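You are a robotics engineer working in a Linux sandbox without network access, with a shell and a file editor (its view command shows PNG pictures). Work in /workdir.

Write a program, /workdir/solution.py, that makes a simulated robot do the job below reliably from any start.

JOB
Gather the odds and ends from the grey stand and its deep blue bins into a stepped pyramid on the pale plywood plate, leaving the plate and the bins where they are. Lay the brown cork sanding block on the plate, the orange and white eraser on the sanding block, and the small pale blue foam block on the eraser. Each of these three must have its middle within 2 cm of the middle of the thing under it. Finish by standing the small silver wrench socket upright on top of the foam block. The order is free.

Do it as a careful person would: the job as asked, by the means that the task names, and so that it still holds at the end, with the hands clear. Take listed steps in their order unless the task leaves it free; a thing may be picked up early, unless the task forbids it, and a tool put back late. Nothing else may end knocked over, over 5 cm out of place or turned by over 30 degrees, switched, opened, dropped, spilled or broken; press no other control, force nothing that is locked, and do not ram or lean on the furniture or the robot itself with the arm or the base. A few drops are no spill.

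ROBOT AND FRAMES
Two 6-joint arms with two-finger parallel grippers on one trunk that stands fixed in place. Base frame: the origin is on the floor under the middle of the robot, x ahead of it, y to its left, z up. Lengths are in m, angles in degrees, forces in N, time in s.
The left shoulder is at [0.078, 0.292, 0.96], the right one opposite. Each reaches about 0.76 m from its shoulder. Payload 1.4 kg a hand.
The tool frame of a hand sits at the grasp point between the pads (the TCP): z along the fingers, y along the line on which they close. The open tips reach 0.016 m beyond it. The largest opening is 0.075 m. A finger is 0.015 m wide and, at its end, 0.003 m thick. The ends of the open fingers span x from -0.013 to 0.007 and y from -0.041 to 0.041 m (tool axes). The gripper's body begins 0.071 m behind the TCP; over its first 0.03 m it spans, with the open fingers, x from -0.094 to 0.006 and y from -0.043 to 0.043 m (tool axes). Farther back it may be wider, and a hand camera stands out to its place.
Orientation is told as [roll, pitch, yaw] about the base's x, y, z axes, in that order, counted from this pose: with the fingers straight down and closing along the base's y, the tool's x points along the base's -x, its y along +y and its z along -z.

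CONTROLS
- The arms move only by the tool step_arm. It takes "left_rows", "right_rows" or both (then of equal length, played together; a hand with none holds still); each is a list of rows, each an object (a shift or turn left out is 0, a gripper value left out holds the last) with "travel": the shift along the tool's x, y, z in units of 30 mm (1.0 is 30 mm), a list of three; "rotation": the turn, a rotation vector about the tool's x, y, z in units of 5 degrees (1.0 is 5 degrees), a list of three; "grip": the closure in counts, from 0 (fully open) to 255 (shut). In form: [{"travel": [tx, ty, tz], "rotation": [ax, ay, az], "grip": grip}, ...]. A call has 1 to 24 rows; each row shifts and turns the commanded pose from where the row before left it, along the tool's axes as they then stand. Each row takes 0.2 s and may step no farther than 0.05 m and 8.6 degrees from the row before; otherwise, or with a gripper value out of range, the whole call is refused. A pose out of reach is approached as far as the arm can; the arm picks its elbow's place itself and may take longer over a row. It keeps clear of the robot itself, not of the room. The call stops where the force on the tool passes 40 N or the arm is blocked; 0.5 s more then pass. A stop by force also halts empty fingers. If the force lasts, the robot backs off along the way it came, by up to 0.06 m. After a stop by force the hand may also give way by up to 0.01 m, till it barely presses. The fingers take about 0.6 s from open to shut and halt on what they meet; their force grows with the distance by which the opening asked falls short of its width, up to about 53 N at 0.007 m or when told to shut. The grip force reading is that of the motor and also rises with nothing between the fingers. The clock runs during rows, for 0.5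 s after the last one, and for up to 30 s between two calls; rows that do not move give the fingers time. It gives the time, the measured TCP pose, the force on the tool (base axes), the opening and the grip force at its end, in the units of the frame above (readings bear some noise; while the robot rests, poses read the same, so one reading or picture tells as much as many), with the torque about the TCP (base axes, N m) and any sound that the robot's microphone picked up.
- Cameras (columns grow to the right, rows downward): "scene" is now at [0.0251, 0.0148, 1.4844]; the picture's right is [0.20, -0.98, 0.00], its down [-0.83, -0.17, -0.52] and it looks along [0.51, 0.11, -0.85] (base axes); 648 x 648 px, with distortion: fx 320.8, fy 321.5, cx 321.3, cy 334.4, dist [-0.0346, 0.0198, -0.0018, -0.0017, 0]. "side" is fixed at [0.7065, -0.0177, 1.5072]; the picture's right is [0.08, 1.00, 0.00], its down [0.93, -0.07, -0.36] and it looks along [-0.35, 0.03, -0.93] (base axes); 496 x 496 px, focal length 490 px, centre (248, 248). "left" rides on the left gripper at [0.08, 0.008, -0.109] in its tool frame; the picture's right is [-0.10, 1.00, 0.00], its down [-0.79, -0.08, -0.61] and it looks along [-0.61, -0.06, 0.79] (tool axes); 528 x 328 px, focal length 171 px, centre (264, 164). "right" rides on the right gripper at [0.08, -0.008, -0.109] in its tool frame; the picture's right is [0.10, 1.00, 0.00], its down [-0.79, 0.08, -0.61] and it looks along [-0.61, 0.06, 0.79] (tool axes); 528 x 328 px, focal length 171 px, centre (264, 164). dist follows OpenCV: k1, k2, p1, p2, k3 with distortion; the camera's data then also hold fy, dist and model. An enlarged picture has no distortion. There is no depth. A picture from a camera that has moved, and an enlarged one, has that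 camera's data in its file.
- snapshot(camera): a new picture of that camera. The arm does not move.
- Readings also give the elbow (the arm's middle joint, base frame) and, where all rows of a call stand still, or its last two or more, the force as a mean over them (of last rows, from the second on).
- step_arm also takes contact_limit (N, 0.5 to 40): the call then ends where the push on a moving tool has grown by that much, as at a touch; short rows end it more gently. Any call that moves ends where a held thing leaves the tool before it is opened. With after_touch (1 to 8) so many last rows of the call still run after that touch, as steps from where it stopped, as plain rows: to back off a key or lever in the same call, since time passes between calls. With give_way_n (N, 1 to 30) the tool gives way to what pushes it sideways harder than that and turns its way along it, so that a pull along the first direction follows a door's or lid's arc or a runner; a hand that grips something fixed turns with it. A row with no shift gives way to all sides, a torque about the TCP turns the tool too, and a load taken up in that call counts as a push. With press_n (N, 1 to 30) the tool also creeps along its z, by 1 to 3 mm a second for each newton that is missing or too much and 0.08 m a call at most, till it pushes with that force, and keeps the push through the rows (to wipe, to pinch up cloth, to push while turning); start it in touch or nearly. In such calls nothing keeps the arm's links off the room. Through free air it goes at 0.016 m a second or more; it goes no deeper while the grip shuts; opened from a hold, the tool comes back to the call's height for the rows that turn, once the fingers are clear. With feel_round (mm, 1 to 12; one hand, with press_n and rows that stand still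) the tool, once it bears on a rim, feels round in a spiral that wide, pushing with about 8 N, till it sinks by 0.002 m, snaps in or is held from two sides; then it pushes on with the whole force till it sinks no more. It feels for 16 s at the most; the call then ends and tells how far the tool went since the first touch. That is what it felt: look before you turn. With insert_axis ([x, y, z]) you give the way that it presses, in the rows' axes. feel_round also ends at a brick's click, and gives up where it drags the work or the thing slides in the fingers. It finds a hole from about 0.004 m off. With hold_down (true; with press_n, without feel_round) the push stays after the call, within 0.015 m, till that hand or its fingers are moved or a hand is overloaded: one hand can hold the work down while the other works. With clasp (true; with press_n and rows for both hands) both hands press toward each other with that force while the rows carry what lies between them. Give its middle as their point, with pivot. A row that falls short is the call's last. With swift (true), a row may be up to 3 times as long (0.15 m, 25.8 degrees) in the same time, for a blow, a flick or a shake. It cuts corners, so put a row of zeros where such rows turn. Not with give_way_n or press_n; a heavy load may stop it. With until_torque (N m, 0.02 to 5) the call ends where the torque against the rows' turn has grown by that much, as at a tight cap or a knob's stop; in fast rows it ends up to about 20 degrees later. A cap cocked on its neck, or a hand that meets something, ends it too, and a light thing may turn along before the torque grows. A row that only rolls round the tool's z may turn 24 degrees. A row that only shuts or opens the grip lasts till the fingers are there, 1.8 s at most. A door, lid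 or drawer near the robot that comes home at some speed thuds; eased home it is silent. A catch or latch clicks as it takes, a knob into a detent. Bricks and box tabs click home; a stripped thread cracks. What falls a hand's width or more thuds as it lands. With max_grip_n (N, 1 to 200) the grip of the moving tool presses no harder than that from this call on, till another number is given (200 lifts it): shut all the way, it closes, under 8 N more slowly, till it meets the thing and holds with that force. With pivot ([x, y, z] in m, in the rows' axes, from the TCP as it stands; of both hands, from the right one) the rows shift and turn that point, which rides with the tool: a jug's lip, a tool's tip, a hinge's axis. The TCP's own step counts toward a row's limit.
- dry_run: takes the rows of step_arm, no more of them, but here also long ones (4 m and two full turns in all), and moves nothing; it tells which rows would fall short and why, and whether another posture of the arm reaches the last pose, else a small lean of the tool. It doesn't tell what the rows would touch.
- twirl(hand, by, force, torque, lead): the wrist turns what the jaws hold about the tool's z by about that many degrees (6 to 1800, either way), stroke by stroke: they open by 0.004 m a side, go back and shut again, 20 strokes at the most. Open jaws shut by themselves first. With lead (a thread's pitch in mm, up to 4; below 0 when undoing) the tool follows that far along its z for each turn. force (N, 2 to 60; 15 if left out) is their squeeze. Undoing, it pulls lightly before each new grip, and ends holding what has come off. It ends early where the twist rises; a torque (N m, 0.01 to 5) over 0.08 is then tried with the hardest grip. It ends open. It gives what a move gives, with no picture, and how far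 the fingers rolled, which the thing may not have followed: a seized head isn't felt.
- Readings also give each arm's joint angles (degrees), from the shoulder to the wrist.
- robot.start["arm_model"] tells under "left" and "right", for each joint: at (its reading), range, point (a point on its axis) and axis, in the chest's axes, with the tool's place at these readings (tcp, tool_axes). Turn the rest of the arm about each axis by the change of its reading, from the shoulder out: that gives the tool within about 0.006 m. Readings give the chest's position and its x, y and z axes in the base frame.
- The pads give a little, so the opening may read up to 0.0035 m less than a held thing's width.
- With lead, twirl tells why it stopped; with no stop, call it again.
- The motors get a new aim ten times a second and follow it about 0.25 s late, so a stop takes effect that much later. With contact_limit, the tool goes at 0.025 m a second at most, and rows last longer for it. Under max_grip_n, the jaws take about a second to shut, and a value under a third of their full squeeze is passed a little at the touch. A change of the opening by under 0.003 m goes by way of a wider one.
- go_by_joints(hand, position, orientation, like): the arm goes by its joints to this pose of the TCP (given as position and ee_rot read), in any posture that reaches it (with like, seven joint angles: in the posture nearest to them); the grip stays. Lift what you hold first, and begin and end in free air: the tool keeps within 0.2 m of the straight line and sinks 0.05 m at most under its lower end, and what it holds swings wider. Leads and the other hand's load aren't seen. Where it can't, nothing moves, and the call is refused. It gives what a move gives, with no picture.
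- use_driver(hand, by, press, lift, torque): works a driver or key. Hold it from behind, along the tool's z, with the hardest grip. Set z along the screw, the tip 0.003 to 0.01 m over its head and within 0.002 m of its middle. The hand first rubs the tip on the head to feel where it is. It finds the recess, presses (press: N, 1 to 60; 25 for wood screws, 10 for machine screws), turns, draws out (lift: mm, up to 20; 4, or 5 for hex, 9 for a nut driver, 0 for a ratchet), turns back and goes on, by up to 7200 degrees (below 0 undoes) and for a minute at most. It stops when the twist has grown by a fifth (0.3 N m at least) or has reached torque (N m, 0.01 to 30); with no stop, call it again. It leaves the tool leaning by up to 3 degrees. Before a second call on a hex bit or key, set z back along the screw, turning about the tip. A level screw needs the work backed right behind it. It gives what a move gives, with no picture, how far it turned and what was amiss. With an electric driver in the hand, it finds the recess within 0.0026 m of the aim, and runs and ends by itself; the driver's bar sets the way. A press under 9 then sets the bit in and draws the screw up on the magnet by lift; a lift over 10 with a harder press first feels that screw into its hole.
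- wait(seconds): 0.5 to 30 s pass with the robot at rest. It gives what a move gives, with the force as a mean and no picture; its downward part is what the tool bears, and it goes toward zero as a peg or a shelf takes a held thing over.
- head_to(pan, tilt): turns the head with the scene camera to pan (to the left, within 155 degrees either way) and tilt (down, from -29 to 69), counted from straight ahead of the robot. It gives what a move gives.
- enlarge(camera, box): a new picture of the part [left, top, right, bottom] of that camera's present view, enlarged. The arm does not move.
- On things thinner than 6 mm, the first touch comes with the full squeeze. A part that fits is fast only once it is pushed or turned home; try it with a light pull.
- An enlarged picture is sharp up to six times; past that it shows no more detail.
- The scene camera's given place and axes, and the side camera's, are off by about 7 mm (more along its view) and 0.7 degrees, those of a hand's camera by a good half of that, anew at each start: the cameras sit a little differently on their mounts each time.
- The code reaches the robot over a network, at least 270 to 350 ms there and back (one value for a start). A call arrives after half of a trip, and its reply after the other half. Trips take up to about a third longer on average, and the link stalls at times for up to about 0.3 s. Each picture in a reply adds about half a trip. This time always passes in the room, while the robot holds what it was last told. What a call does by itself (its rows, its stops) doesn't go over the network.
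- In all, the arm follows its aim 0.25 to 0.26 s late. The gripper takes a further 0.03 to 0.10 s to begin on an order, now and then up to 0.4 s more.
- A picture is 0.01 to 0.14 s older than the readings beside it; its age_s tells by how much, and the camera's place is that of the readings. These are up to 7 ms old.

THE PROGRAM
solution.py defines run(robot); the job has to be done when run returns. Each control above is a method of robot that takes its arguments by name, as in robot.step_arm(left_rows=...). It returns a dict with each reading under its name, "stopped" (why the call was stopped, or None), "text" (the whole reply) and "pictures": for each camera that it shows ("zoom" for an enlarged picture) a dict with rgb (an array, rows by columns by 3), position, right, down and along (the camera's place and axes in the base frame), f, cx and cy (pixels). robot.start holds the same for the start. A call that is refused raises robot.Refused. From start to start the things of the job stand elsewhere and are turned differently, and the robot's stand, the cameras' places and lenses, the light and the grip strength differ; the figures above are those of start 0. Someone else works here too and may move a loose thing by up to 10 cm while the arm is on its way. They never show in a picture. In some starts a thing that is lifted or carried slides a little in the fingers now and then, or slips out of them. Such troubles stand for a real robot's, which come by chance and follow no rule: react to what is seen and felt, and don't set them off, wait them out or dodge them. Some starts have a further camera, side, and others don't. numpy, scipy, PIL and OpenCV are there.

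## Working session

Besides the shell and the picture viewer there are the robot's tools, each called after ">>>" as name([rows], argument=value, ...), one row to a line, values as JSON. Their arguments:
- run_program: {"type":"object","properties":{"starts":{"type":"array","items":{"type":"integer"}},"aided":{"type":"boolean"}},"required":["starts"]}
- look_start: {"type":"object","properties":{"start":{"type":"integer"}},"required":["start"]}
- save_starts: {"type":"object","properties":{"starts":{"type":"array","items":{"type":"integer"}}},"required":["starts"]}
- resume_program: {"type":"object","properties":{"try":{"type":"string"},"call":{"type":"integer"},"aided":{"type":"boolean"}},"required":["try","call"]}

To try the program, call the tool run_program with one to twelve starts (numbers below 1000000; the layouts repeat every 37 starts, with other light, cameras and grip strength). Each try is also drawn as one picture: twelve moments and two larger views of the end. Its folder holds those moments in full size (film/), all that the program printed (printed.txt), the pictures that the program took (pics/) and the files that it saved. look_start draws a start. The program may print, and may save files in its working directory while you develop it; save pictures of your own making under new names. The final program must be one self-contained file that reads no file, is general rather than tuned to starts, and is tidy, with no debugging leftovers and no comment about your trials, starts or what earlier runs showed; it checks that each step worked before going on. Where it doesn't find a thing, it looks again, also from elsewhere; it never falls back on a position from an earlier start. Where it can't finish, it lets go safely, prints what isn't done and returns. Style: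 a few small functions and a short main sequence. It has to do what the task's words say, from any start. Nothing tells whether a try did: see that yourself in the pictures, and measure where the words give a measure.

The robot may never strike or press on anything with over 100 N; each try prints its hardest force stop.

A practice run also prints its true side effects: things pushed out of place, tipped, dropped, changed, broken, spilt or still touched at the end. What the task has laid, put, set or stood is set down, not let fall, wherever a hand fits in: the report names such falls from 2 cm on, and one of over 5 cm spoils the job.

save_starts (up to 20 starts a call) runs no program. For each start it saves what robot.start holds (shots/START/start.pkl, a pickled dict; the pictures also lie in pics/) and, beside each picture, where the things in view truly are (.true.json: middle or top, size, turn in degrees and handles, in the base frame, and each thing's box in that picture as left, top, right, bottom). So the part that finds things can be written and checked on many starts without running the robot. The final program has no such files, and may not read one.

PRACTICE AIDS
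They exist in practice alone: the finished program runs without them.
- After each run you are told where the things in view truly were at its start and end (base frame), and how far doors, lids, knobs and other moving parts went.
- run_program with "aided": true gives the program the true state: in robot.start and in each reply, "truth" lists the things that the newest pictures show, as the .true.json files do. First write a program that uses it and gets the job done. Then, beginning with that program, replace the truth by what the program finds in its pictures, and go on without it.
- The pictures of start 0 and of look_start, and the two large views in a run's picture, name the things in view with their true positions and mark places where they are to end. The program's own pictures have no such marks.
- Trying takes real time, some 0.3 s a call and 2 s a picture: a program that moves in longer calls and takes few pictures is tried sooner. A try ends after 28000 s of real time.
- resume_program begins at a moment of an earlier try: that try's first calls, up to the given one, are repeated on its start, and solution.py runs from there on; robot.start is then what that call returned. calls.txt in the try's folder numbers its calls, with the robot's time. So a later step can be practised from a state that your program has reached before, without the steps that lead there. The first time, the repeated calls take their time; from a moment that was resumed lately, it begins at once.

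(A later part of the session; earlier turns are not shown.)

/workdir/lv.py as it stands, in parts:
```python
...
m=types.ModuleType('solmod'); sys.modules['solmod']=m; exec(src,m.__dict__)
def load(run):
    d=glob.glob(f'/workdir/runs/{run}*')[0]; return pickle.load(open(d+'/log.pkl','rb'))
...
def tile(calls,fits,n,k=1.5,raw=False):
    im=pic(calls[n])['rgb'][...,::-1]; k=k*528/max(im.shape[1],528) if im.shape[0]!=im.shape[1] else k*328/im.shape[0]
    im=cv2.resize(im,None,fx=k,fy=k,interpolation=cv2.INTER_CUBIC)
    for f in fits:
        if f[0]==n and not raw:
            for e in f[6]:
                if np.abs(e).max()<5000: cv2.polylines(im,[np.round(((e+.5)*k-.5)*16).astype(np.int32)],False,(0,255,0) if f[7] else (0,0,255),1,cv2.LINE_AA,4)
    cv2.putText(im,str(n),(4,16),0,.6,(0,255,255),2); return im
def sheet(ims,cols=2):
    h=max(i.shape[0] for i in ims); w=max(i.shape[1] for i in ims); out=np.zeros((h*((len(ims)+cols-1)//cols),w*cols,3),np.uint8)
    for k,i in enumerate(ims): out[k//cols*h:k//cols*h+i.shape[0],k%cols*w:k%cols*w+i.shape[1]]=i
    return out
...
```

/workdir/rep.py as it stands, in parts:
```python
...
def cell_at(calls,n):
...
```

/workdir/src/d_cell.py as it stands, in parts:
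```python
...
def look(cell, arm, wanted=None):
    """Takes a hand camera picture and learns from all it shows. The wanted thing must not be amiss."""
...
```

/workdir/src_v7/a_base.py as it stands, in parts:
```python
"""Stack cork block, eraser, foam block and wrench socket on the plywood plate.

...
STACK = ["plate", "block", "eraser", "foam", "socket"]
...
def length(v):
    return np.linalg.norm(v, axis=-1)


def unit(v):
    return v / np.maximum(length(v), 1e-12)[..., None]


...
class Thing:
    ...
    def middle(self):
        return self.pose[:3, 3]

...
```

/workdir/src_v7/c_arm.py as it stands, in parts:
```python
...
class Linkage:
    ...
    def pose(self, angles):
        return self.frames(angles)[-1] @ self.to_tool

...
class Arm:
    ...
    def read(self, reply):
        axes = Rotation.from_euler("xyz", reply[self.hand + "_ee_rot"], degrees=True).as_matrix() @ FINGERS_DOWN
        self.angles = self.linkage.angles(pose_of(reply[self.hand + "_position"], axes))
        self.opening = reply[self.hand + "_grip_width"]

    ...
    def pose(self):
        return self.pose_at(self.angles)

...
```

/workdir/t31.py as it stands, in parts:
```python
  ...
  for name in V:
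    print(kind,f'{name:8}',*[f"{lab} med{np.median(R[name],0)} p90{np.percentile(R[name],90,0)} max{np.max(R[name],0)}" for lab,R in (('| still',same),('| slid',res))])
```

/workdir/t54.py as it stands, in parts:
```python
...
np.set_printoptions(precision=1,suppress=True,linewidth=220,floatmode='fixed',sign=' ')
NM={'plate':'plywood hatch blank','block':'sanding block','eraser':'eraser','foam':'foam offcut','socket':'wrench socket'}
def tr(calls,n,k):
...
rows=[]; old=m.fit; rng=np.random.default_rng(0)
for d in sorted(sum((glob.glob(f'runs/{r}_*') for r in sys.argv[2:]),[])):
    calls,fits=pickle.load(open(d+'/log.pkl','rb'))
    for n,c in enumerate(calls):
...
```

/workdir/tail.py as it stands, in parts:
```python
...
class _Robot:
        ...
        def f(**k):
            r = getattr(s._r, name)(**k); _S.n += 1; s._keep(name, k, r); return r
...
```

View /tmp/lv.png

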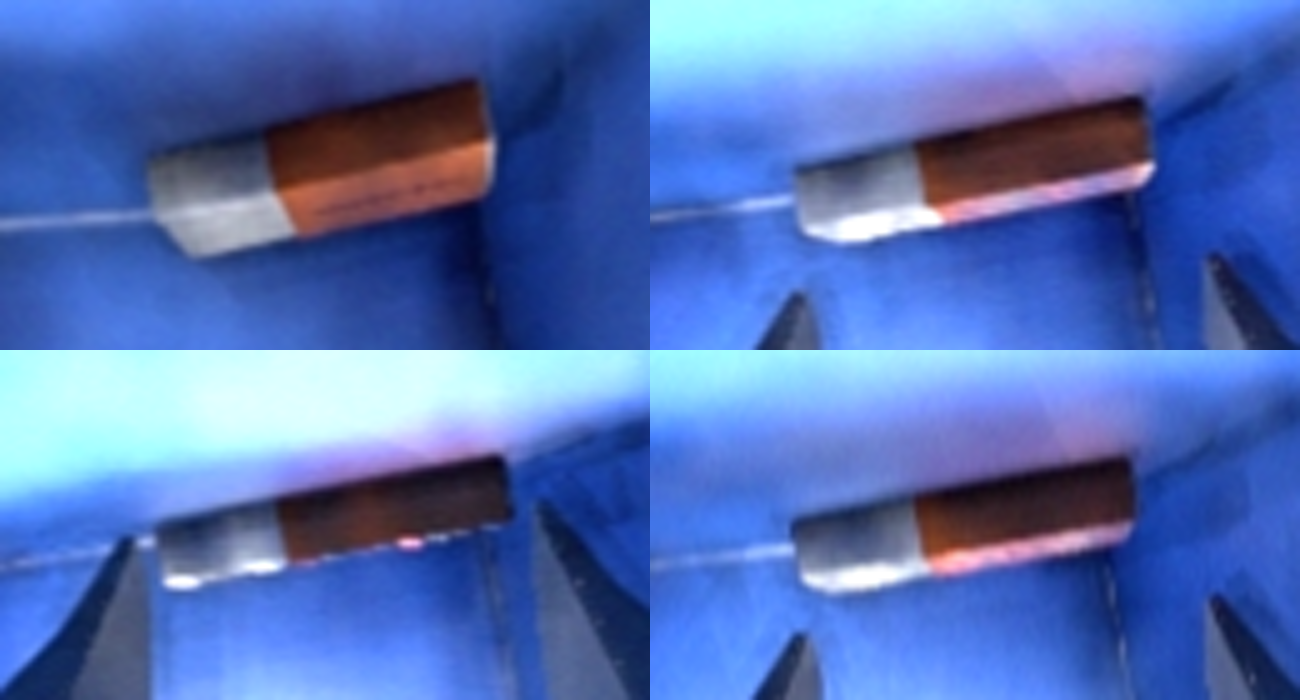

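```bash
cd /workdir && awk -F'[][ ]+' '$2<=42' runs/027_start59/trace.txt | grep -v ' move ' | cut -c1-170; python - <<'E'
from lv import *
calls,fits=load('027_start59')
print([(n,c[0],c[1].get('camera')) for n,c in enumerate(calls[:45]) if n and c[2]['pictures']])
E
```

```text
[  3   5.5]   head True bin:0.66/0.63/9 [347.1 229.8 662.5] 
[  3   5.5]   head True bin:0.84/0.66/1 [516.8 226.1 662.5] 
[  3   5.5]   head True pla:0.99/0.58/1 [423.1 -15.2 606. ] [  8.1 -12.2   0. ]
[  3   5.5]   head True blo:0.99/0.72/0 [674.1 -88.2 615. ] [ 10.1 -12.2   0. ]
[  4   5.5]   head True era:0.97/0.62/0 [341.3 227.3 610. ] [ 4.3 -8.7 -0. ]
[  5   5.5]   head True foa:0.91/0.68/0 [513.4 207.  615. ] [ 6.4 -9.   0. ]
[  6   5.5]   head True sta:0.61/0.69/0 [542.4 106.4 600. ] 
[  6   5.5] INSPECT [343.5 229.  662.5] ['socket']
[  8  14.8]   look l z0.801 jump [-0.9  1.8 -2.7]  era:1.00/0.81/0 foa:1.00/0.74/0 pla:1.00/0.60/2 bin:0.82/0.71/5
[  8  14.8]   locate socket False soc:0.00/0.00/0
[  8  14.8] INSPECT [513.6 228.5 662.5] ['socket']
[ 10  18.0]   look l z0.805 jump [1.  1.2 2.4]  foa:1.00/0.65/1 pla:0.98/0.56/1 blo:1.00/0.71/2 bin:0.79/0.73/2 bin:0.67/0.67/1
[ 10  18.0]   locate socket False soc:0.73/0.25/0
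[ 10  18.0] INSPECT [400. 100.] ['socket']
[ 12  20.9]   look l z0.801 jump [-0.9 -3.8 -1.1]  pla:1.00/0.68/6 era:1.00/0.63/6 blo:1.00/0.70/0 bin:0.80/0.73/2 bin:0.80/0.68/6
[ 12  20.9]   locate socket False soc:0.27/0.22/0
[ 12  20.9] INSPECT [ 400. -100.] ['socket']
[ 14  24.4]   look l z0.797 jump [-0.3 -2.1  2.6]  pla:1.00/0.67/2 blo:1.00/0.72/0 bin:0.98/0.72/2
[ 14  24.4]   locate socket False soc:0.28/0.25/0
[ 14  24.4] INSPECT [ 400. -300.] ['socket']
[ 17  33.0]   look r z0.788 jump [ 9.9  7.3 -9.2]  pla:0.99/0.65/10 bin:0.82/0.57/2
[ 18  33.0]   locate socket False soc:0.84/0.23/0
[ 18  33.0] INSPECT [620. 100.] ['socket']
[ 20  38.0]   look r z0.770 jump [ 0.9 12.  10.5]  blo:0.99/0.70/19 bin:0.67/0.54/9 bin:0.82/0.51/1
[ 20  38.0]   locate socket False soc:0.45/0.27/1
[ 20  38.0] INSPECT [ 620. -100.] ['socket']
[ 22  42.7]   look r z0.768 jump [ 0.4  0.3 -0.7]  blo:1.00/0.70/1
[ 22  42.7]   locate socket False soc:0.38/0.26/0
[ 22  42.7] INSPECT [ 620. -300.] ['socket']
[ 24  48.7]   look r z0.793 jump [-2.4 -1.1 -0.8]  blo:1.00/0.70/3
[ 24  48.7]   locate socket False soc:0.38/0.29/0
[ 27  54.0]   head True soc:0.80/0.49/0 [297.1 386.4 609.2] [-129.9  574.4   -4.8]
[ 27  54.0] PICK block right 1.3 y-0 p40 r3 to plate
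[ 29  65.4]   look r z0.690 jump [-0.6  1.1 -1.8]  blo:1.00/0.66/1 blo:1.00/0.66/0 blo:1.00/0.66/1 blo:1.00/0.66/1
[ 29  65.4]  plan 1.3 w75 y-0 p44 r0 [-17.8   0.    8.7]
[ 34  72.7]   look r z0.660 jump [-0.7 -0.6 -0.4]  blo:0.98/0.66/0 blo:0.99/0.66/0 blo:0.98/0.66/0 blo:0.98/0.66/0
[ 38  78.2]   look r z0.624 jump [-1.6 -0.3 -0.4]  blo:0.78/0.63/2 blo:0.78/0.63/1 blo:0.78/0.63/2 blo:0.81/0.58/1 blo:0.82/0.58/1 blo:0.99/0.63/18 blo:0.76/0.63/1 blo:0.
[ 41  84.1]     grip 0.0000 -> 0.0613 
[ 42  86.0] PLACE block
[(3, 'enlarge', 'scene'), (4, 'enlarge', 'scene'), (5, 'enlarge', 'scene'), (6, 'enlarge', 'scene'), (8, 'snapshot', 'left'), (10, 'snapshot', 'left'), (12, 'snapshot', 'left'), (14, 'snapshot', 'left'), (17, 'snapshot', 'right'), (18, 'enlarge', 'right'), (20, 'snapshot', 'right'), (22, 'snapshot', 'right'), (24, 'snapshot', 'right'), (26, 'enlarge', 'scene'), (27, 'enlarge', 'scene'), (29, 'snapshot', 'right'), (34, 'snapshot', 'right'), (38, 'snapshot', 'right'), (44, 'snapshot', 'right')]
```

```bash
cd /workdir && python - <<'E'
from lv import *
calls,fits=load('027_start59')
ims=[]
for n in (3,6,14,17,18,27):
    ims.append(tile(calls,[f for f in fits if f[1]=='socket'],n,1.5 if n in(14,17) else 1.5))
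    print(n,[f'{f[2]:.2f}/{f[3]:.2f}' for f in fits if f[0]==n and f[1]=='socket'])
cv2.imwrite('/tmp/lv.png',sheet(ims,2))
E
```

```text
3 []
6 ['0.96/0.25', '0.95/0.26', '0.96/0.25', '0.96/0.27']
14 ['0.28/0.25', '0.28/0.25']
17 ['0.74/0.22', '0.74/0.30', '0.81/0.29', '0.82/0.25']
18 ['0.83/0.24', '0.84/0.23']
27 ['0.43/0.16', '0.46/0.16', '0.41/0.08', '0.47/0.08', '0.54/0.22', '0.80/0.28', '0.77/0.32', '0.82/0.37', '0.69/0.52', '0.79/0.48', '0.53/0.23', '0.59/0.31', '0.60/0.42', '0.60/0.49', '0.69/0.24', '0.58/0.17', '0.76/0.09', '0.45/0.09', '0.75/0.04', '0.75/0.07', '0.77/0.30', '0.79/0.30', '0.77/0.33', '0.78/0.20', '0.49/0.22', '0.58/0.22', '0.52/0.07', '0.54/0.08', '0.55/0.14', '0.46/0.09', '0.69/0.24', '0.80/0.31', '0.69/0.36', '0.76/0.40', '0.62/0.26', '0.68/0.39', '0.80/0.49']
```

View /tmp/lv.png

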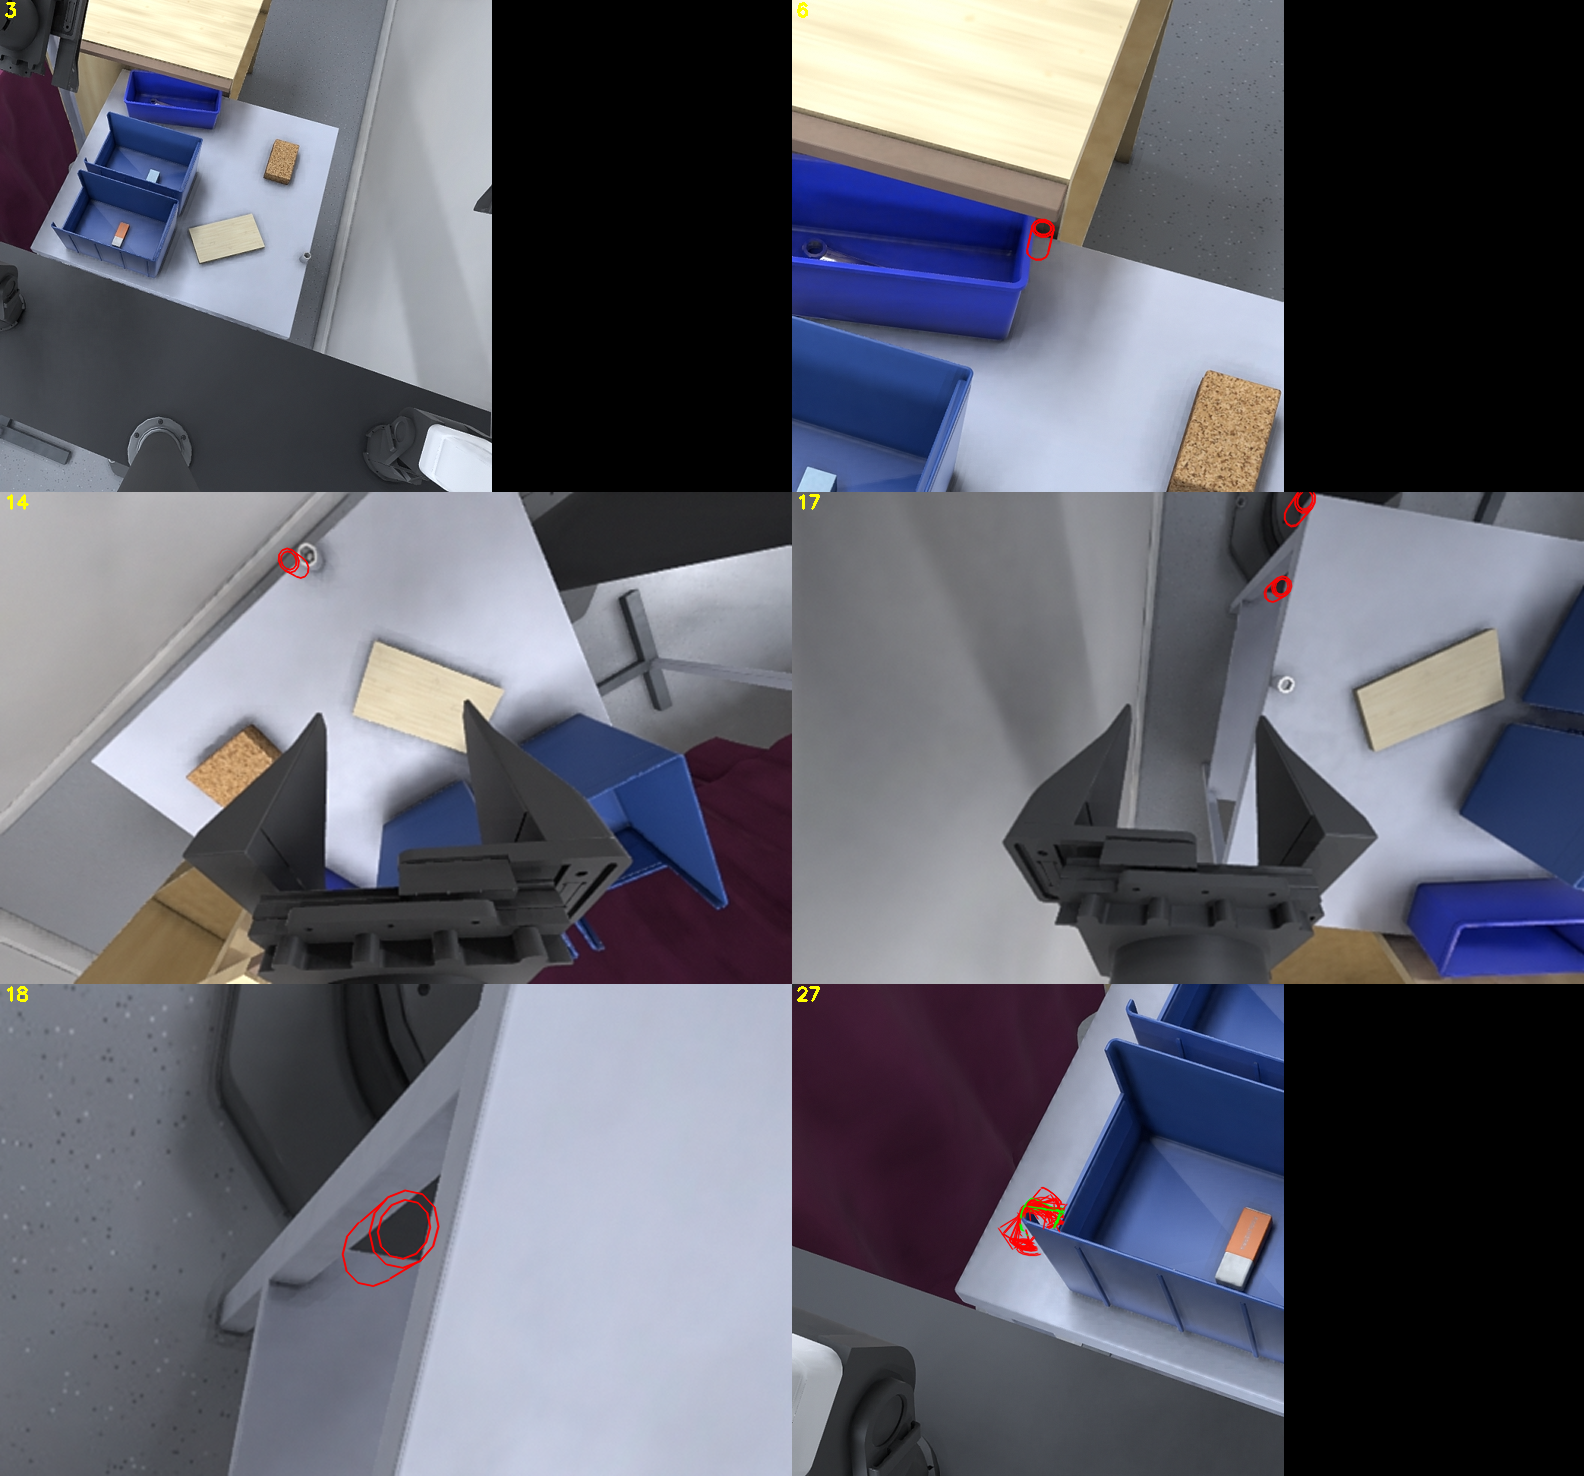

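```bash
cd /workdir && awk -F'[][ ]+' '$2>=75 && $2<=165' runs/027_start60/trace.txt | cut -c1-150 | awk '!/ move / || ($2+0>=84 && $2+0<=92) || $0 ~ /^\[1(0[0-6]|2[6-9]|3[0-5]|5[0-9]|6)/'
```

```text
[ 75 155.6] INSPECT [559.4 208.1 662.6] ['foam']
[ 77 157.9]   look l z0.790 jump [0.3 0.  0.3]  bin:0.72/0.72/0 bin:0.90/0.60/0
[ 78 157.9]   locate foam True foa:0.90/0.58/0 [526.  118.6 615. ] yaw10 [ 2.  -2.4 -0. ] -170.0
[ 78 157.9] PICK foam left 10.7 y84 p-24 r9 to eraser
[ 79 180.6]     grip 0.0440 -> 0.0445 
[ 82 188.1]   look l z0.776 jump [-0.4 -0.2  0.7]  foa:1.00/0.69/0 foa:1.00/0.69/0 foa:1.00/0.69/0 foa:1.00/0.69/0 pla:1.00/0.59/1 bin:0.81/0.71/0 bin
[ 82 188.1]  plan 10.1 w44 y84 p-28 r9 [ 1.8  0.7 15.2]
[ 84 199.8]   look l z0.692 jump [-0.3 -1.2  0.6]  foa:0.83/0.61/1 foa:0.85/0.61/1 foa:0.83/0.61/1 foa:0.86/0.65/0 foa:0.83/0.60/0 foa:0.82/0.36/13 fo
[ 85 202.4]     move l 36 miss [-0.   0.1  0.3]
[ 86 202.4]   look l z0.657 jump [-0.2  0.5 -0.1]  foa:0.84/0.66/0 bin:0.76/0.70/0
[ 87 205.3]     move l 27 miss [ 5.9 -1.2  7.3]
[ 88 205.3]   look l z0.638 jump [ 0.3  1.1 -0.4]  foa:0.00/0.00/0 bin:0.71/0.71/1
[ 89 207.2]     move l 10 miss [ 5.9 -1.2  7.5]
[ 90 208.6]     move l 10 miss [ 6.2 -1.1  7.6]
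[ 91 210.0]     move l 10 miss [ 6.4 -1.3  7.6]
[ 92 211.4]     move l 10 miss [ 6.8 -1.2  6.9]
[ 92 211.4] TROUBLE the fingers did not get round the foam
[ 93 214.8] INSPECT [558.7 208.4 662.6] ['foam']
[ 95 217.0]   look l z0.789 jump [ 0.6 -0.7 -0. ]  bin:0.64/0.69/0 bin:0.86/0.65/1
[ 96 217.0]   locate foam True foa:0.95/0.60/0 [529.  118.1 615. ] yaw9 [ 3.  -2.9 -0. ] -170.0
[ 96 217.0] PICK foam left 10.1 y-97 p48 r-6 to eraser
[ 99 246.2]   look l z0.770 jump [0.1 1.  0.1]  foa:0.78/0.58/0 foa:0.78/0.58/0 foa:0.78/0.58/0 foa:0.79/0.58/1 foa:0.78/0.58/0 foa:0.73/0.26/1 foa:0.
[ 99 246.2]  plan 9.5 w44 y-97 p48 r-6 [2.9 8.7 9.6]
[100 257.4]     move l 86 miss [1.5 0.3 1.8]
[101 257.4]   look l z0.686 jump [-0.3 -0.1  0.2]  foa:0.92/0.56/0 foa:0.92/0.55/0 foa:0.92/0.56/0 foa:0.92/0.55/1 foa:0.91/0.55/0 foa:0.73/0.38/8 foa
[102 260.2]     move l 36 miss [ 2.1 -0.8  1.6]
[103 260.2]   look l z0.652 jump [-0.5 -0.8 -0.2]  foa:0.80/0.51/0 foa:0.81/0.51/1 foa:0.80/0.51/0 foa:0.80/0.51/0
[104 262.2]     move l 3 miss [-0.1  0.4 -0.7]
[105 264.2]    TRUTH moved foam [ 0. -4.  0.] tilt 0
[105 264.2]     move l 26 miss [-0.9 -0.4 -1.6]
[106 264.2]   look l z0.623 jump [0. 0. 0.]  foa:0.75/0.15/3 foa:0.77/0.23/3 foa:0.75/0.15/3 foa:0.64/0.41/1 foa:0.65/0.39/1 foa:0.65/0.43/1 foa:0.73/
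[106 264.2] TROUBLE the foam is not where it was
[107 268.7] INSPECT [559.6 207.2 662.8] ['foam']
[109 271.9]   look l z0.791 jump [0.9 1.4 0.2]  bin:0.69/0.72/0 bin:0.89/0.64/1
[110 271.9]   locate foam True foa:0.95/0.56/0 [527.7 115.  615. ] yaw-3 [ 2.7 -2.  -0. ] 179.0
[110 271.9] PICK foam left 8.3 y-97 p52 r-6 to eraser
[112 291.7]   look l z0.768 jump [0.5 1.7 0. ]  foa:0.79/0.65/0 foa:0.82/0.65/1 foa:0.79/0.65/0 foa:0.89/0.65/2 foa:0.84/0.65/0 foa:0.93/0.65/7 foa:0.
[114 300.7]   look l z0.747 jump [ 0.3 -0.9  0.8]  foa:0.84/0.62/1 foa:0.84/0.62/1 foa:0.84/0.62/1 foa:0.84/0.62/1 foa:0.83/0.62/0 foa:0.68/0.34/1 foa
[114 300.7]  plan 8.2 w44 y-97 p52 r-6 [0.9 9.1 8.9]
[116 313.1]   look l z0.685 jump [-0.5 -0.2  0.1]  foa:0.97/0.59/0 foa:0.96/0.59/0 foa:0.97/0.59/0 foa:0.97/0.59/0
[118 315.2]   look l z0.651 jump [-0.3  0.5 -0.3]  foa:0.84/0.57/0 foa:0.91/0.57/1 foa:0.84/0.57/0 foa:0.73/0.35/3 foa:0.66/0.38/6 foa:0.71/0.35/1 foa
[120 318.6]   look l z0.625 jump [-1.1 -1.  -1. ]  foa:0.66/0.32/1 foa:0.69/0.29/4 foa:0.66/0.32/1 foa:0.55/0.19/1 foa:0.00/0.00/0 foa:0.56/0.33/0 foa
[121 321.4]    TRUTH moved foam [ 4. -1.  1.] tilt 1
[121 321.4]     grip 0.0000 -> 0.0358 
[122 325.2] PLACE foam
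[124 328.5]   look l z0.750 jump [-2.2 -2.  -0.4] held [-1.4 -0.4] 0.5 foa:0.98/0.66/1 foa:0.98/0.66/0 foa:0.88/0.29/10 foa:0.98/0.66/20 foa:0.99/0.65
[126 330.9]   look l z0.716 jump [ 0.6  0.5 -0.2] held [-0.3  0.2] -0.1 foa:0.98/0.62/0 foa:1.00/0.62/0 foa:0.89/0.62/23 foa:1.00/0.62/14 foa:1.00/0.6
[127 333.7]     move l 3 miss [ 0.9 -0.2  0.8]
[128 335.5]     move l 33 miss [-1.1  0.  -0. ]
[129 335.5]   look l z0.683 jump [-0.4 -0.1  0.3] held [-0.2  0.4] -0.2 foa:0.95/0.68/0 foa:0.98/0.68/0 foa:0.89/0.25/6 foa:1.00/0.68/13 foa:0.97/0.67
[130 337.6]     move l 1 miss [ 1.6 -0.3  1.1]
[131 339.0]     move l 2 miss [ 0.9 -0.3  0.9]
[132 341.1]     move l 10 miss [ 1.  -0.9  0.8]
[133 342.9]     grip 0.0658 -> 0.0659 [-0.1 -2.3  1.9]
[134 345.2]     move l 70 miss [ 3.2 -0.5  1.6]
[135 345.2]   look l z0.747 jump [-0.2 -3.2  0.4]  foa:0.97/0.54/1 foa:0.98/0.54/1 foa:0.97/0.54/1 foa:0.99/0.54/0 foa:0.99/0.54/0 foa:1.00/0.25/2 foa
[135 345.2] PLACED foam believed [ 1.3 -2.9 17.2] true [ 0. -4. 17.]
[135 345.2] PICK socket right 0.2 y0 p8 r-0 to foam
[137 358.6]     grip 0.0486 -> 0.0492 
[139 363.3]   look r z0.686 jump [1.2 5.9 0.1]  soc:0.79/0.52/4 pla:0.99/0.68/0 bin:0.96/0.70/1
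[141 367.8]   look r z0.677 jump [-2.2 -2.1 -0.8]  soc:0.73/0.52/1 pla:1.00/0.64/1
[141 367.8]  plan 0.1 w49 y-90 p0 r0 [ 0.4  4.  10.8]
[144 371.6]   look r z0.657 jump [-0.8 -0.2 -1.2]  soc:0.66/0.52/1
[149 378.4]   look r z0.626 jump [-1.2  0.2  0.4]  soc:0.50/0.56/1
[150 381.5]    TRUTH moved socket [2. 2. 0.] tilt 1
[150 381.5]     grip 0.0000 -> 0.0162 
[151 383.1]     move r 30 miss [2.1 0.8 0.9]
[151 383.1] PLACE socket
[152 385.7]     move r 207 miss [-1.3 -0.5 -1.7]
[153 385.7]   look r z0.743 jump [4.2 8.4 5.8] held [-2.8  4.5] -10.2 soc:0.85/0.42/1 soc:0.72/0.47/0 soc:0.82/0.57/5 soc:0.70/0.55/1 soc:0.59/0.41/2 
[154 387.9]     move r 17 miss [ 0.  -0.2 -0.8]
[155 387.9]   look r z0.751 jump [ 0.6 -0.9 -0.1] held [-0.9 -0.5] 0.8 soc:0.80/0.62/1 soc:0.78/0.63/0 soc:0.83/0.43/7 soc:0.73/0.56/4 soc:0.59/0.45/0
[156 390.2]     move r 36 miss [-2.2  0.1 -0.9]
[157 390.2]   look r z0.715 jump [-0.8  1.6  0.3] held [-0.  0.] 0.1 soc:0.91/0.60/0 soc:0.81/0.60/0 soc:0.72/0.43/5 soc:0.71/0.48/2 soc:0.68/0.59/2 s
[158 392.1]     move r 2 miss [1.  0.5 0. ]
[159 393.7]     move r 10 miss [-1.  -0.7 -0.4]
[160 395.1]     grip 0.0462 -> 0.0465 [  4.1 -13.3  -0.1]
[161 397.1]     move r 50 miss [1.3 0.3 2. ]
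[162 397.1]   look r z0.756 jump [-5.1  9.2  1. ]  soc:0.93/0.55/6 foa:0.86/0.66/1 era:0.00/0.00/0 blo:0.99/0.60/2 pla:1.00/0.64/0 bin:0.91/0.54/0
[162 397.1] PLACED socket believed [-5.7  8.8 24.9] true [-6. 10. 25.]
[163 401.8]     move r 400 miss [-2.2 -0.3  3.8]
[164 401.8]   head True pla:0.97/0.68/2 [402.9 -75.4 606.3] [-1.1 -5.4  0.3]
[164 401.8]   head True blo:0.93/0.66/0 [403.8 -75.2 627.2] [-1.2 -5.2  0.2]
[164 401.8]   head False era:0.00/0.00/0 [404.1 -78.1 648.1] [-2.9 -6.1  0.1]
[164 401.8]   head True foa:0.89/0.61/2 [406.2 -81.  665.3] [-0.8 -5.   1.3]
[164 401.8]   head True soc:0.97/0.61/0 [400.5 -71.5 690.2] [-0.5 -5.5  1.2]
[164 401.8] END
```

```bash
cd /workdir && awk -F'[][ ]+' '$2>=56 && $2<=64 || $2>=96 && $2<=142' runs/027_start62/trace.txt | grep -v ' move ' | cut -c1-190
```

```text
[ 56 117.3]     grip 0.0000 -> 0.0005 
[ 56 117.3] TROUBLE the fingers did not close on the eraser
[ 57 119.1]     grip 0.0205 -> 0.0201 
[ 58 121.2] INSPECT [496.4 -47.9 662.7] ['eraser']
[ 60 123.9]   look r z0.793 jump [ 0.3 -0.4  0.6]  foa:1.00/0.74/1 blo:0.98/0.62/0 pla:0.96/0.64/2 soc:0.66/0.38/1 bin:0.77/0.75/0 bin:0.90/0.67/2
[ 61 123.9]   locate eraser True era:0.95/0.62/0 [563.9   9.7 610. ] yaw135 [-5.1 -0.3 -0. ] 135.0
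[ 61 123.9] PICK eraser right 4.8 y41 p44 r-3 to block
[ 62 141.6]     grip 0.0710 -> 0.0711 
[ 64 146.3]   look r z0.772 jump [0.3 1.5 1.5]  era:0.00/0.00/0 bin:0.79/0.77/1
[ 64 146.3] TROUBLE the eraser is not where it was
[ 64 146.3] INSPECT [493.2 -47.7 662.8] ['eraser']
[ 96 234.6]     grip 0.0490 -> 0.0490 
[ 98 236.2]   look r z0.702 jump [0.5 0.1 0.2]  foa:0.64/0.55/0 foa:0.74/0.55/0 foa:0.64/0.55/0 foa:0.76/0.21/0 foa:0.75/0.21/0 foa:0.00/0.00/0 foa:0.00/0.00/0 foa:0.72/0.21/8 foa:0.72/0.21/
[ 98 236.2]  plan 3.8 w49 y44 p12 r-6 [ 0.8  5.5 17.2]
[101 244.6]   look r z0.662 jump [0.1 0.5 0. ]  foa:0.66/0.66/0 foa:0.67/0.66/0 foa:0.66/0.66/0 foa:0.66/0.25/3 foa:0.68/0.33/1 foa:0.63/0.38/3 foa:0.56/0.41/0 foa:0.56/0.24/5 foa:0.61/0.19/
[104 249.0]   look r z0.632 jump [0. 0. 0.]  
[105 251.5]    TRUTH moved foam [1. 7. 5.] tilt 0
[105 251.5]     grip 0.0000 -> 0.0366 
[106 254.0] PLACE foam
[107 258.0]    STOPPED stopped in row 16 (right hand): the held thing left the tool; the commanded pose is now the measured one
[107 258.0]    THUD
[107 258.0] TROUBLE the right arm stopped: stopped in row 16 (right hand): the held thing left the tool; the commanded pose is now the measured one
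[107 258.0] PLACE foam
[108 263.8] TROUBLE the foam has slipped out of the fingers
[109 265.2]     grip 0.0201 -> 0.0198 
[112 269.3]   head True foa:0.76/0.64/0 [ 703.  -135.3  615. ] [-6.  -3.3  0. ]
[112 269.3] PICK foam right 3.8 y14 p52 r-9 to eraser
[113 278.7]     grip 0.0390 -> 0.0388 
[115 283.4]   look r z0.769 jump [-0.8  0.3  0.1]  foa:1.00/0.78/0 foa:1.00/0.78/0 foa:1.00/0.78/0 foa:1.00/0.78/0 bin:0.80/0.75/0
[115 283.4]  plan 3.8 w39 y14 p52 r-9 [-9.2 -0.3  8.9]
[117 288.2]   look r z0.687 jump [-0.6  1.   0.1]  foa:0.50/0.68/1 foa:0.53/0.69/0 foa:0.50/0.68/1 foa:0.00/0.00/0 foa:0.00/0.00/0 foa:0.62/0.68/2 foa:0.50/0.68/0 foa:0.77/0.33/1 foa:0.83/0.
[120 292.9]   look r z0.652 jump [-0.5 -0.  -0.2]  foa:0.41/0.70/0 foa:0.49/0.70/0 foa:0.41/0.70/0 foa:0.00/0.00/0 foa:0.00/0.00/0 foa:0.59/0.66/4 foa:0.45/0.70/1 foa:0.00/0.00/0 foa:0.00/0.
[124 299.0]   look r z0.626 jump [0. 0. 0.]  foa:0.21/0.71/0 foa:0.22/0.64/2 foa:0.21/0.71/0 foa:0.00/0.00/0 foa:0.00/0.00/0 foa:0.00/0.00/0 foa:0.00/0.00/0 foa:0.00/0.00/0 foa:0.00/0.00/0 f
[124 299.0] TROUBLE the foam is not where it was
[125 303.9] INSPECT [ 614.5 -169.8  662.8] ['foam']
[128 310.1]   look r z0.795 jump [ 0.2 -0.7 -0.1]  era:0.79/0.67/1 blo:0.96/0.61/0 pla:0.99/0.61/1 soc:0.68/0.40/1 bin:0.82/0.73/0
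[129 310.1]   locate foam True foa:0.90/0.67/0 [ 702.8 -134.7  615. ] yaw10 [-6.2 -2.7  0. ] 10.0
[129 310.1] PICK foam right 4.6 y14 p56 r-9 to eraser
[131 323.7]   look r z0.774 jump [ 0.6 -2.4  0.6]  foa:1.00/0.79/1 bin:0.68/0.72/0
[131 323.7]  plan 4.3 w39 y14 p52 r-9 [-9.1 -0.3 13.9]
[133 328.8]   look r z0.693 jump [-0.8 -0.3 -0.7]  foa:0.58/0.68/1 foa:0.58/0.68/0 foa:0.58/0.68/1 foa:0.98/0.73/0 foa:0.00/0.00/0 foa:0.65/0.69/1 foa:0.56/0.69/0 foa:0.72/0.32/0 foa:0.69/0.
[136 333.5]   look r z0.655 jump [-0.5 -0.2  0. ]  foa:0.62/0.72/0 foa:0.64/0.71/0 foa:0.62/0.72/0 foa:0.00/0.00/0 foa:0.00/0.00/0 foa:0.72/0.32/6 foa:0.73/0.72/1 foa:0.00/0.00/0 foa:0.00/0.
[138 336.8]   look r z0.631 jump [ 0.3  0.1 -0.1]  foa:0.44/0.72/0 foa:0.51/0.72/0 foa:0.44/0.72/0 foa:0.00/0.00/0 foa:0.00/0.00/0 foa:0.00/0.00/0 foa:0.00/0.00/0 foa:0.00/0.00/0 foa:0.00/0.
[139 340.0]    TRUTH moved foam [ 2. -3.  3.] tilt 170
[139 340.0]     grip 0.0000 -> 0.0247 
[140 344.3] PLACE foam
[142 349.2]   look r z0.724 jump [-0.7  0.2 -0.1] held [-3.2 -0. ] 1.1 foa:0.99/0.25/1 foa:1.00/0.42/1 foa:0.80/0.17/0 foa:0.94/0.17/0 foa:0.00/0.00/0 foa:1.00/0.20/0 era:0.90/0.59/0 era:0.9
```

```bash
cd /workdir && cat t51.py | head -20; python lv.py 027_start60 141 144 149 153 157 162
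```

```text
import sys
from rep import *
np.set_printoptions(precision=1,suppress=True,linewidth=220)
calls,fits=load(sys.argv[1]); n=int(sys.argv[2])
for f in fits:
    if f[0]==n: print(f[1],f'{f[2]:.2f}/{f[3]:.2f}/{f[4]:.0f}',f[5][:3]*1000,np.degrees(f[5][3:]))
ims=[tile(calls,fits,n-1,1.5),tile(calls,fits,n,1.5,True),tile(calls,[[f for f in fits if f[0]==n][-1]],n,1.5)]
cv2.imwrite('/tmp/lv.png',sheet(ims,3))
ok [141, 144, 149, 153, 157, 162]
```

View /tmp/lv.png

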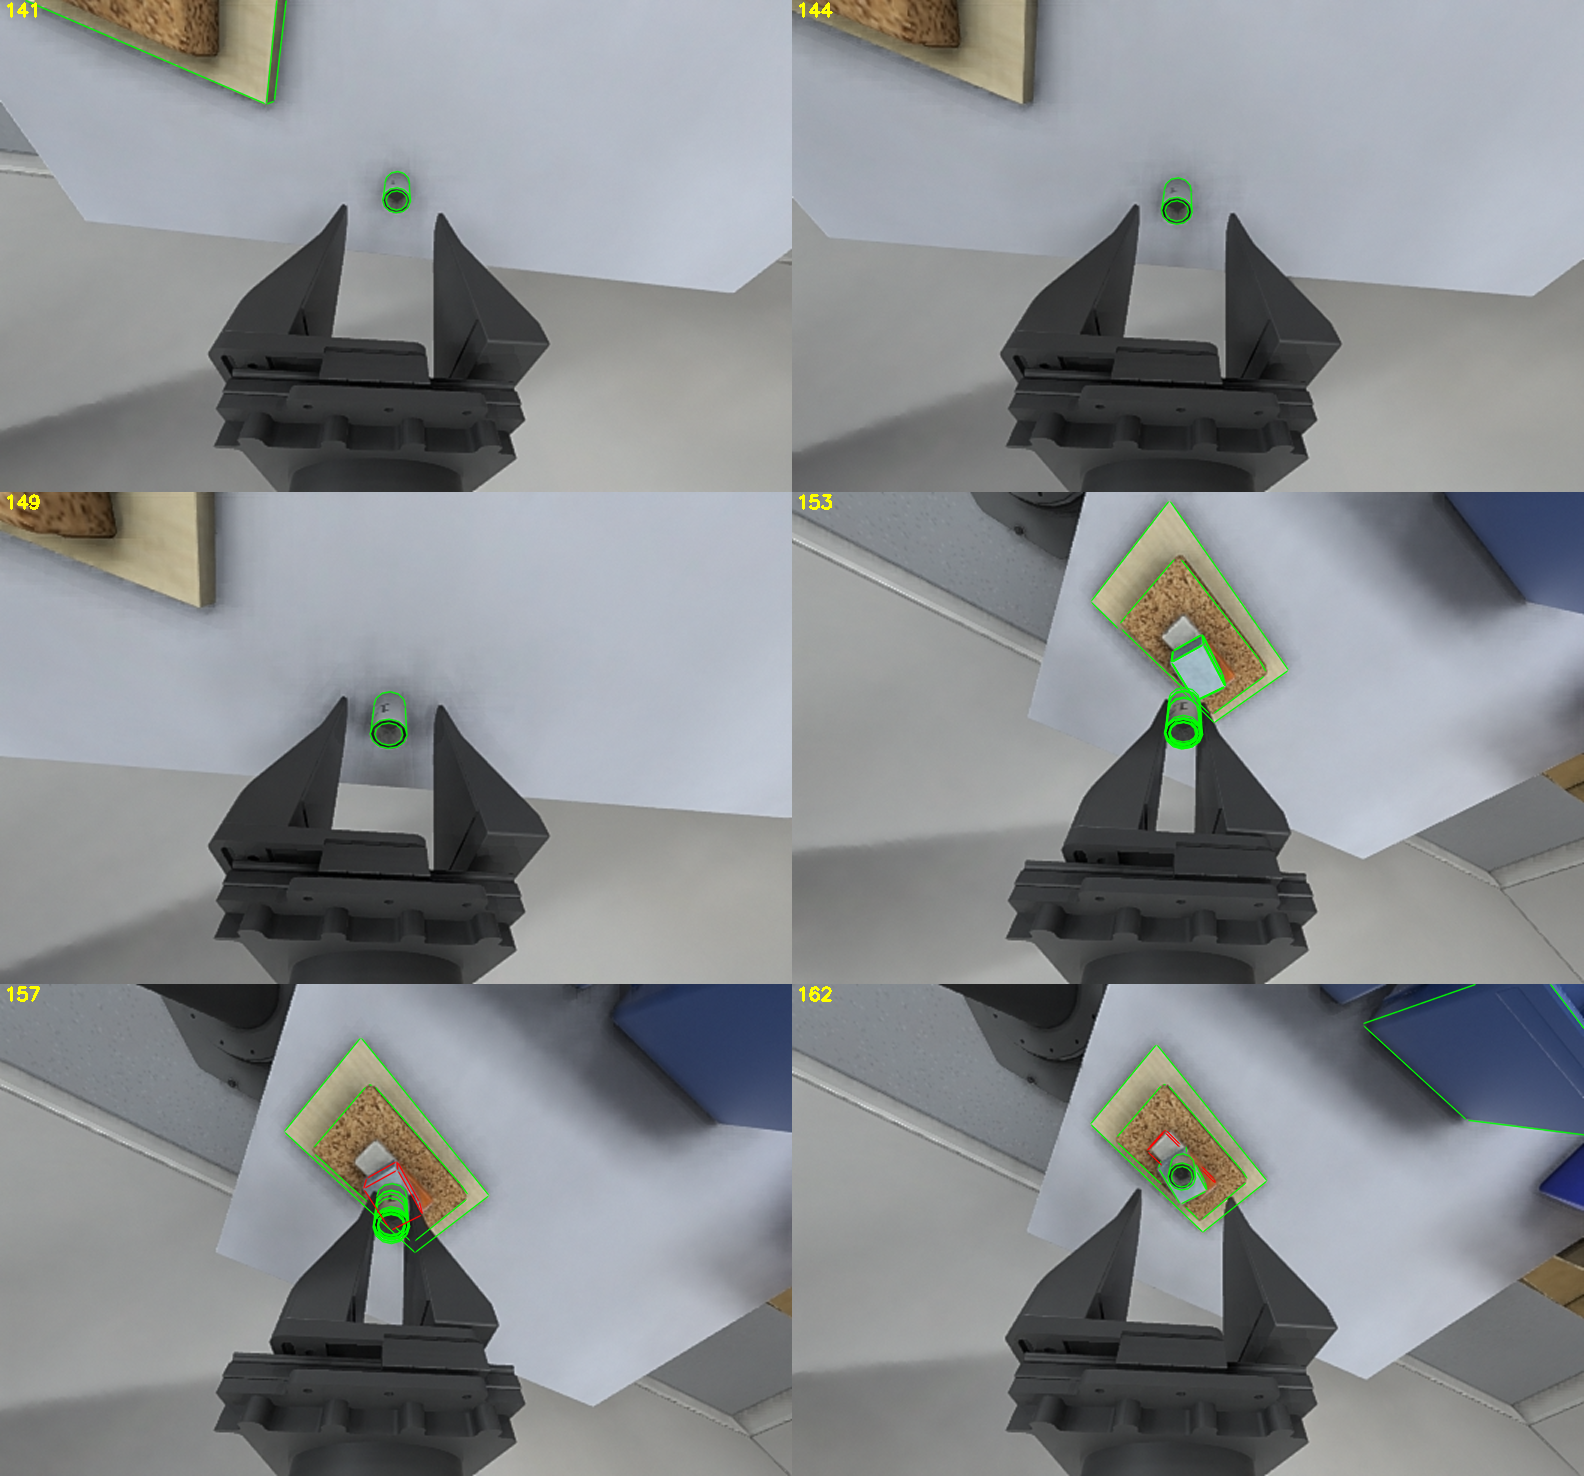

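```bash
cd /workdir && cat > t55.py <<'E'
# error of the belief about the held thing relative to its support at the last look, in tool axes
import sys,glob,re
from rep import *
np.set_printoptions(precision=1,suppress=True,linewidth=220,floatmode='fixed',sign=' ')
NM={'plate':'plywood hatch blank','block':'sanding block','eraser':'eraser','foam':'foam offcut','socket':'wrench socket'}
def tr(calls,n,k):
    for c in calls[n::-1]:
        for t in c[2].get('truth') or []:
            if t['name']==NM[k]: return np.array(t['centre'])
R={}
for d in sorted(sum((glob.glob(f'runs/{r}_*') for r in sys.argv[1:]),[])):
    calls,_=pickle.load(open(d+'/log.pkl','rb')); L=open(d+'/trace.txt').read().splitlines()
    for l in L:
        if not l.startswith('['): continue
        n=int(l[1:l.index(']')].split()[0])
        if ' look ' in l and 'held' in l: n0=n
        elif 'PLACED' in l and 'true [' in l:
            k=l.split()[l.split().index('PLACED')+1]; sup=m.STACK[m.STACK.index(k)-1]
            cell,arm=cell_at(calls,n0)
            if not arm.held or sup not in cell.things: continue
            m.look(cell,arm); P=arm.pose()
            e=(tr(calls,n0,k)-tr(calls,n0,sup))-((P@arm.held.pose)[:3,3]-cell.things[sup].middle)
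            f=m.unit(P[:3,0]*(1,1,0)); s=np.cross(m.UP,f)
            if m.length(e)<.03: R.setdefault(k,[]).append((d[5:],arm.hand[0],e@f*1000,e@s*1000,e[2]*1000,arm.opening*1000,arm.held.middle[0]*1000,arm.held.middle[2]*1000))
for k,r in R.items():
    A=np.array([x[2:] for x in r]); print(k,len(r))
    for name,c in zip(('x','y','z','width','held x','held z'),A.T): print(f'   {name:8}',np.percentile(c,[0,10,25,50,75,90,100]))
for x in R['socket']:
    if abs(x[2])>3.5 or x[5]<17: print(x[0],x[1],np.array(x[2:]))
E
python t55.py 020 021 022 025 026 027
```

```text
block 54
   x        [-20.7  -2.8  -2.1  -0.8   0.5   1.3  21.8]
   y        [-4.0 -0.5 -0.1  0.3  0.8  3.3 11.2]
   z        [-9.0 -0.5  0.1  0.6  1.1  1.6 16.7]
   width    [ 60.8  61.0  61.1  61.3  61.9  63.0  65.8]
   held x   [-29.6 -22.5 -14.7  -6.2  -2.3   1.6  10.0]
   held z   [  7.8  10.7  12.7  17.5  35.2  43.6  47.7]
eraser 50
   x        [-2.0 -1.3 -0.5  0.3  0.9  1.7  4.8]
   y        [-1.1 -0.5 -0.2  0.1  0.6  1.2  3.2]
   z        [-1.8 -1.3 -1.0 -0.5  0.2  0.9  2.9]
   width    [ 20.6  21.1  21.1  21.3  21.5  26.0  61.4]
   held x   [-25.9 -23.2 -22.0 -20.8 -18.7  -3.9   3.0]
   held z   [ 12.8  16.4  17.3  18.2  19.6  21.1  31.3]
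foam 54
   x        [-13.3  -2.9  -1.5  -0.7  -0.1   0.8   2.3]
   y        [-8.0 -0.6 -0.3  0.1  0.5  1.3  7.7]
   z        [-6.9 -2.1 -1.3 -0.8 -0.5  0.1  2.9]
   width    [ 21.7  34.3  34.5  34.6  34.8  35.8  37.5]
   held x   [-18.2  -5.8  -4.6  -3.0  -1.7   0.1   6.0]
   held z   [  9.3  10.3  12.4  13.6  15.4  16.7  21.7]
socket 49
   x        [-3.2  0.8  1.8  2.6  3.2  4.1  7.7]
   y        [-2.1 -0.3 -0.0  0.4  0.7  0.8  1.9]
   z        [-5.9 -1.1  0.5  1.3  2.2  3.6  9.9]
   width    [ 12.6  16.2  16.4  17.4  18.5  18.7  18.9]
   held x   [-7.8 -6.3 -4.9 -3.4 -2.0 -0.3  2.5]
   held z   [  7.4   9.1   9.6  11.4  12.6  14.8  25.5]
020_start30 r [ 2.2  0.4  0.5 16.6 -3.4 12.5]
021_start11 r [ 2.3  0.6  2.0 16.6 -2.6 11.0]
021_start31 r [ 3.5  0.4  1.4 18.2 -7.6  9.1]
021_start34 l [ 6.4 -0.9  7.1 16.1 -6.3 11.9]
021_start36 r [ 1.2 -0.0  2.1 16.7 -5.1 12.9]
021_start43 r [ 4.0  1.9  4.0 16.2 -1.0 11.1]
021_start44 r [ 2.6 -0.3  1.3 16.3 -2.4 10.0]
021_start57 r [ 3.5  0.9  3.2 18.3 -6.1  7.5]
022_start40 r [ 4.3  0.7  3.7 16.5 -3.1 10.1]
022_start45 r [ 3.5 -0.0  1.2 16.6 -3.7 12.0]
022_start46 l [ 2.1  0.6  2.7 16.5 -4.2 12.6]
022_start47 r [  4.2   0.1   2.2  18.7   2.3  12.4]
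025_start54 l [-3.2 -2.1 -2.5 12.6  2.4 19.6]
025_start54 l [-1.9  0.6 -5.9 16.3 -1.3 14.8]
025_start61 r [ 4.2  0.8  1.3 18.6 -3.1 11.5]
025_start81 r [-1.8  0.3 -4.2 16.1 -0.6 25.5]
026_start50 l [ 4.0  0.1  3.4 17.5 -2.0  8.1]
026_start51 r [ 2.6  0.5  1.7 16.6 -1.5 12.4]
026_start52 r [ 2.5  0.4  1.0 16.3 -3.3  9.1]
026_start54 r [  3.3   0.9   0.2  16.3   2.5  13.5]
026_start55 r [-1.0  0.2 -5.2 16.2 -0.3 21.8]
026_start73 r [ 2.5  0.2  2.1 16.3 -4.5  9.6]
027_start60 r [ 7.7 -1.7  9.9 16.2 -7.8 14.1]
027_start62 r [ 2.4  0.3  0.7 16.4 -4.4  8.9]
027_start65 r [ 2.6  0.6 -0.1 16.5 -4.1 10.6]
027_start67 r [ 2.6  0.1  0.9 16.4 -0.3 11.7]
027_start68 r [ 3.2  0.7  0.8 16.6 -3.0  9.8]
```

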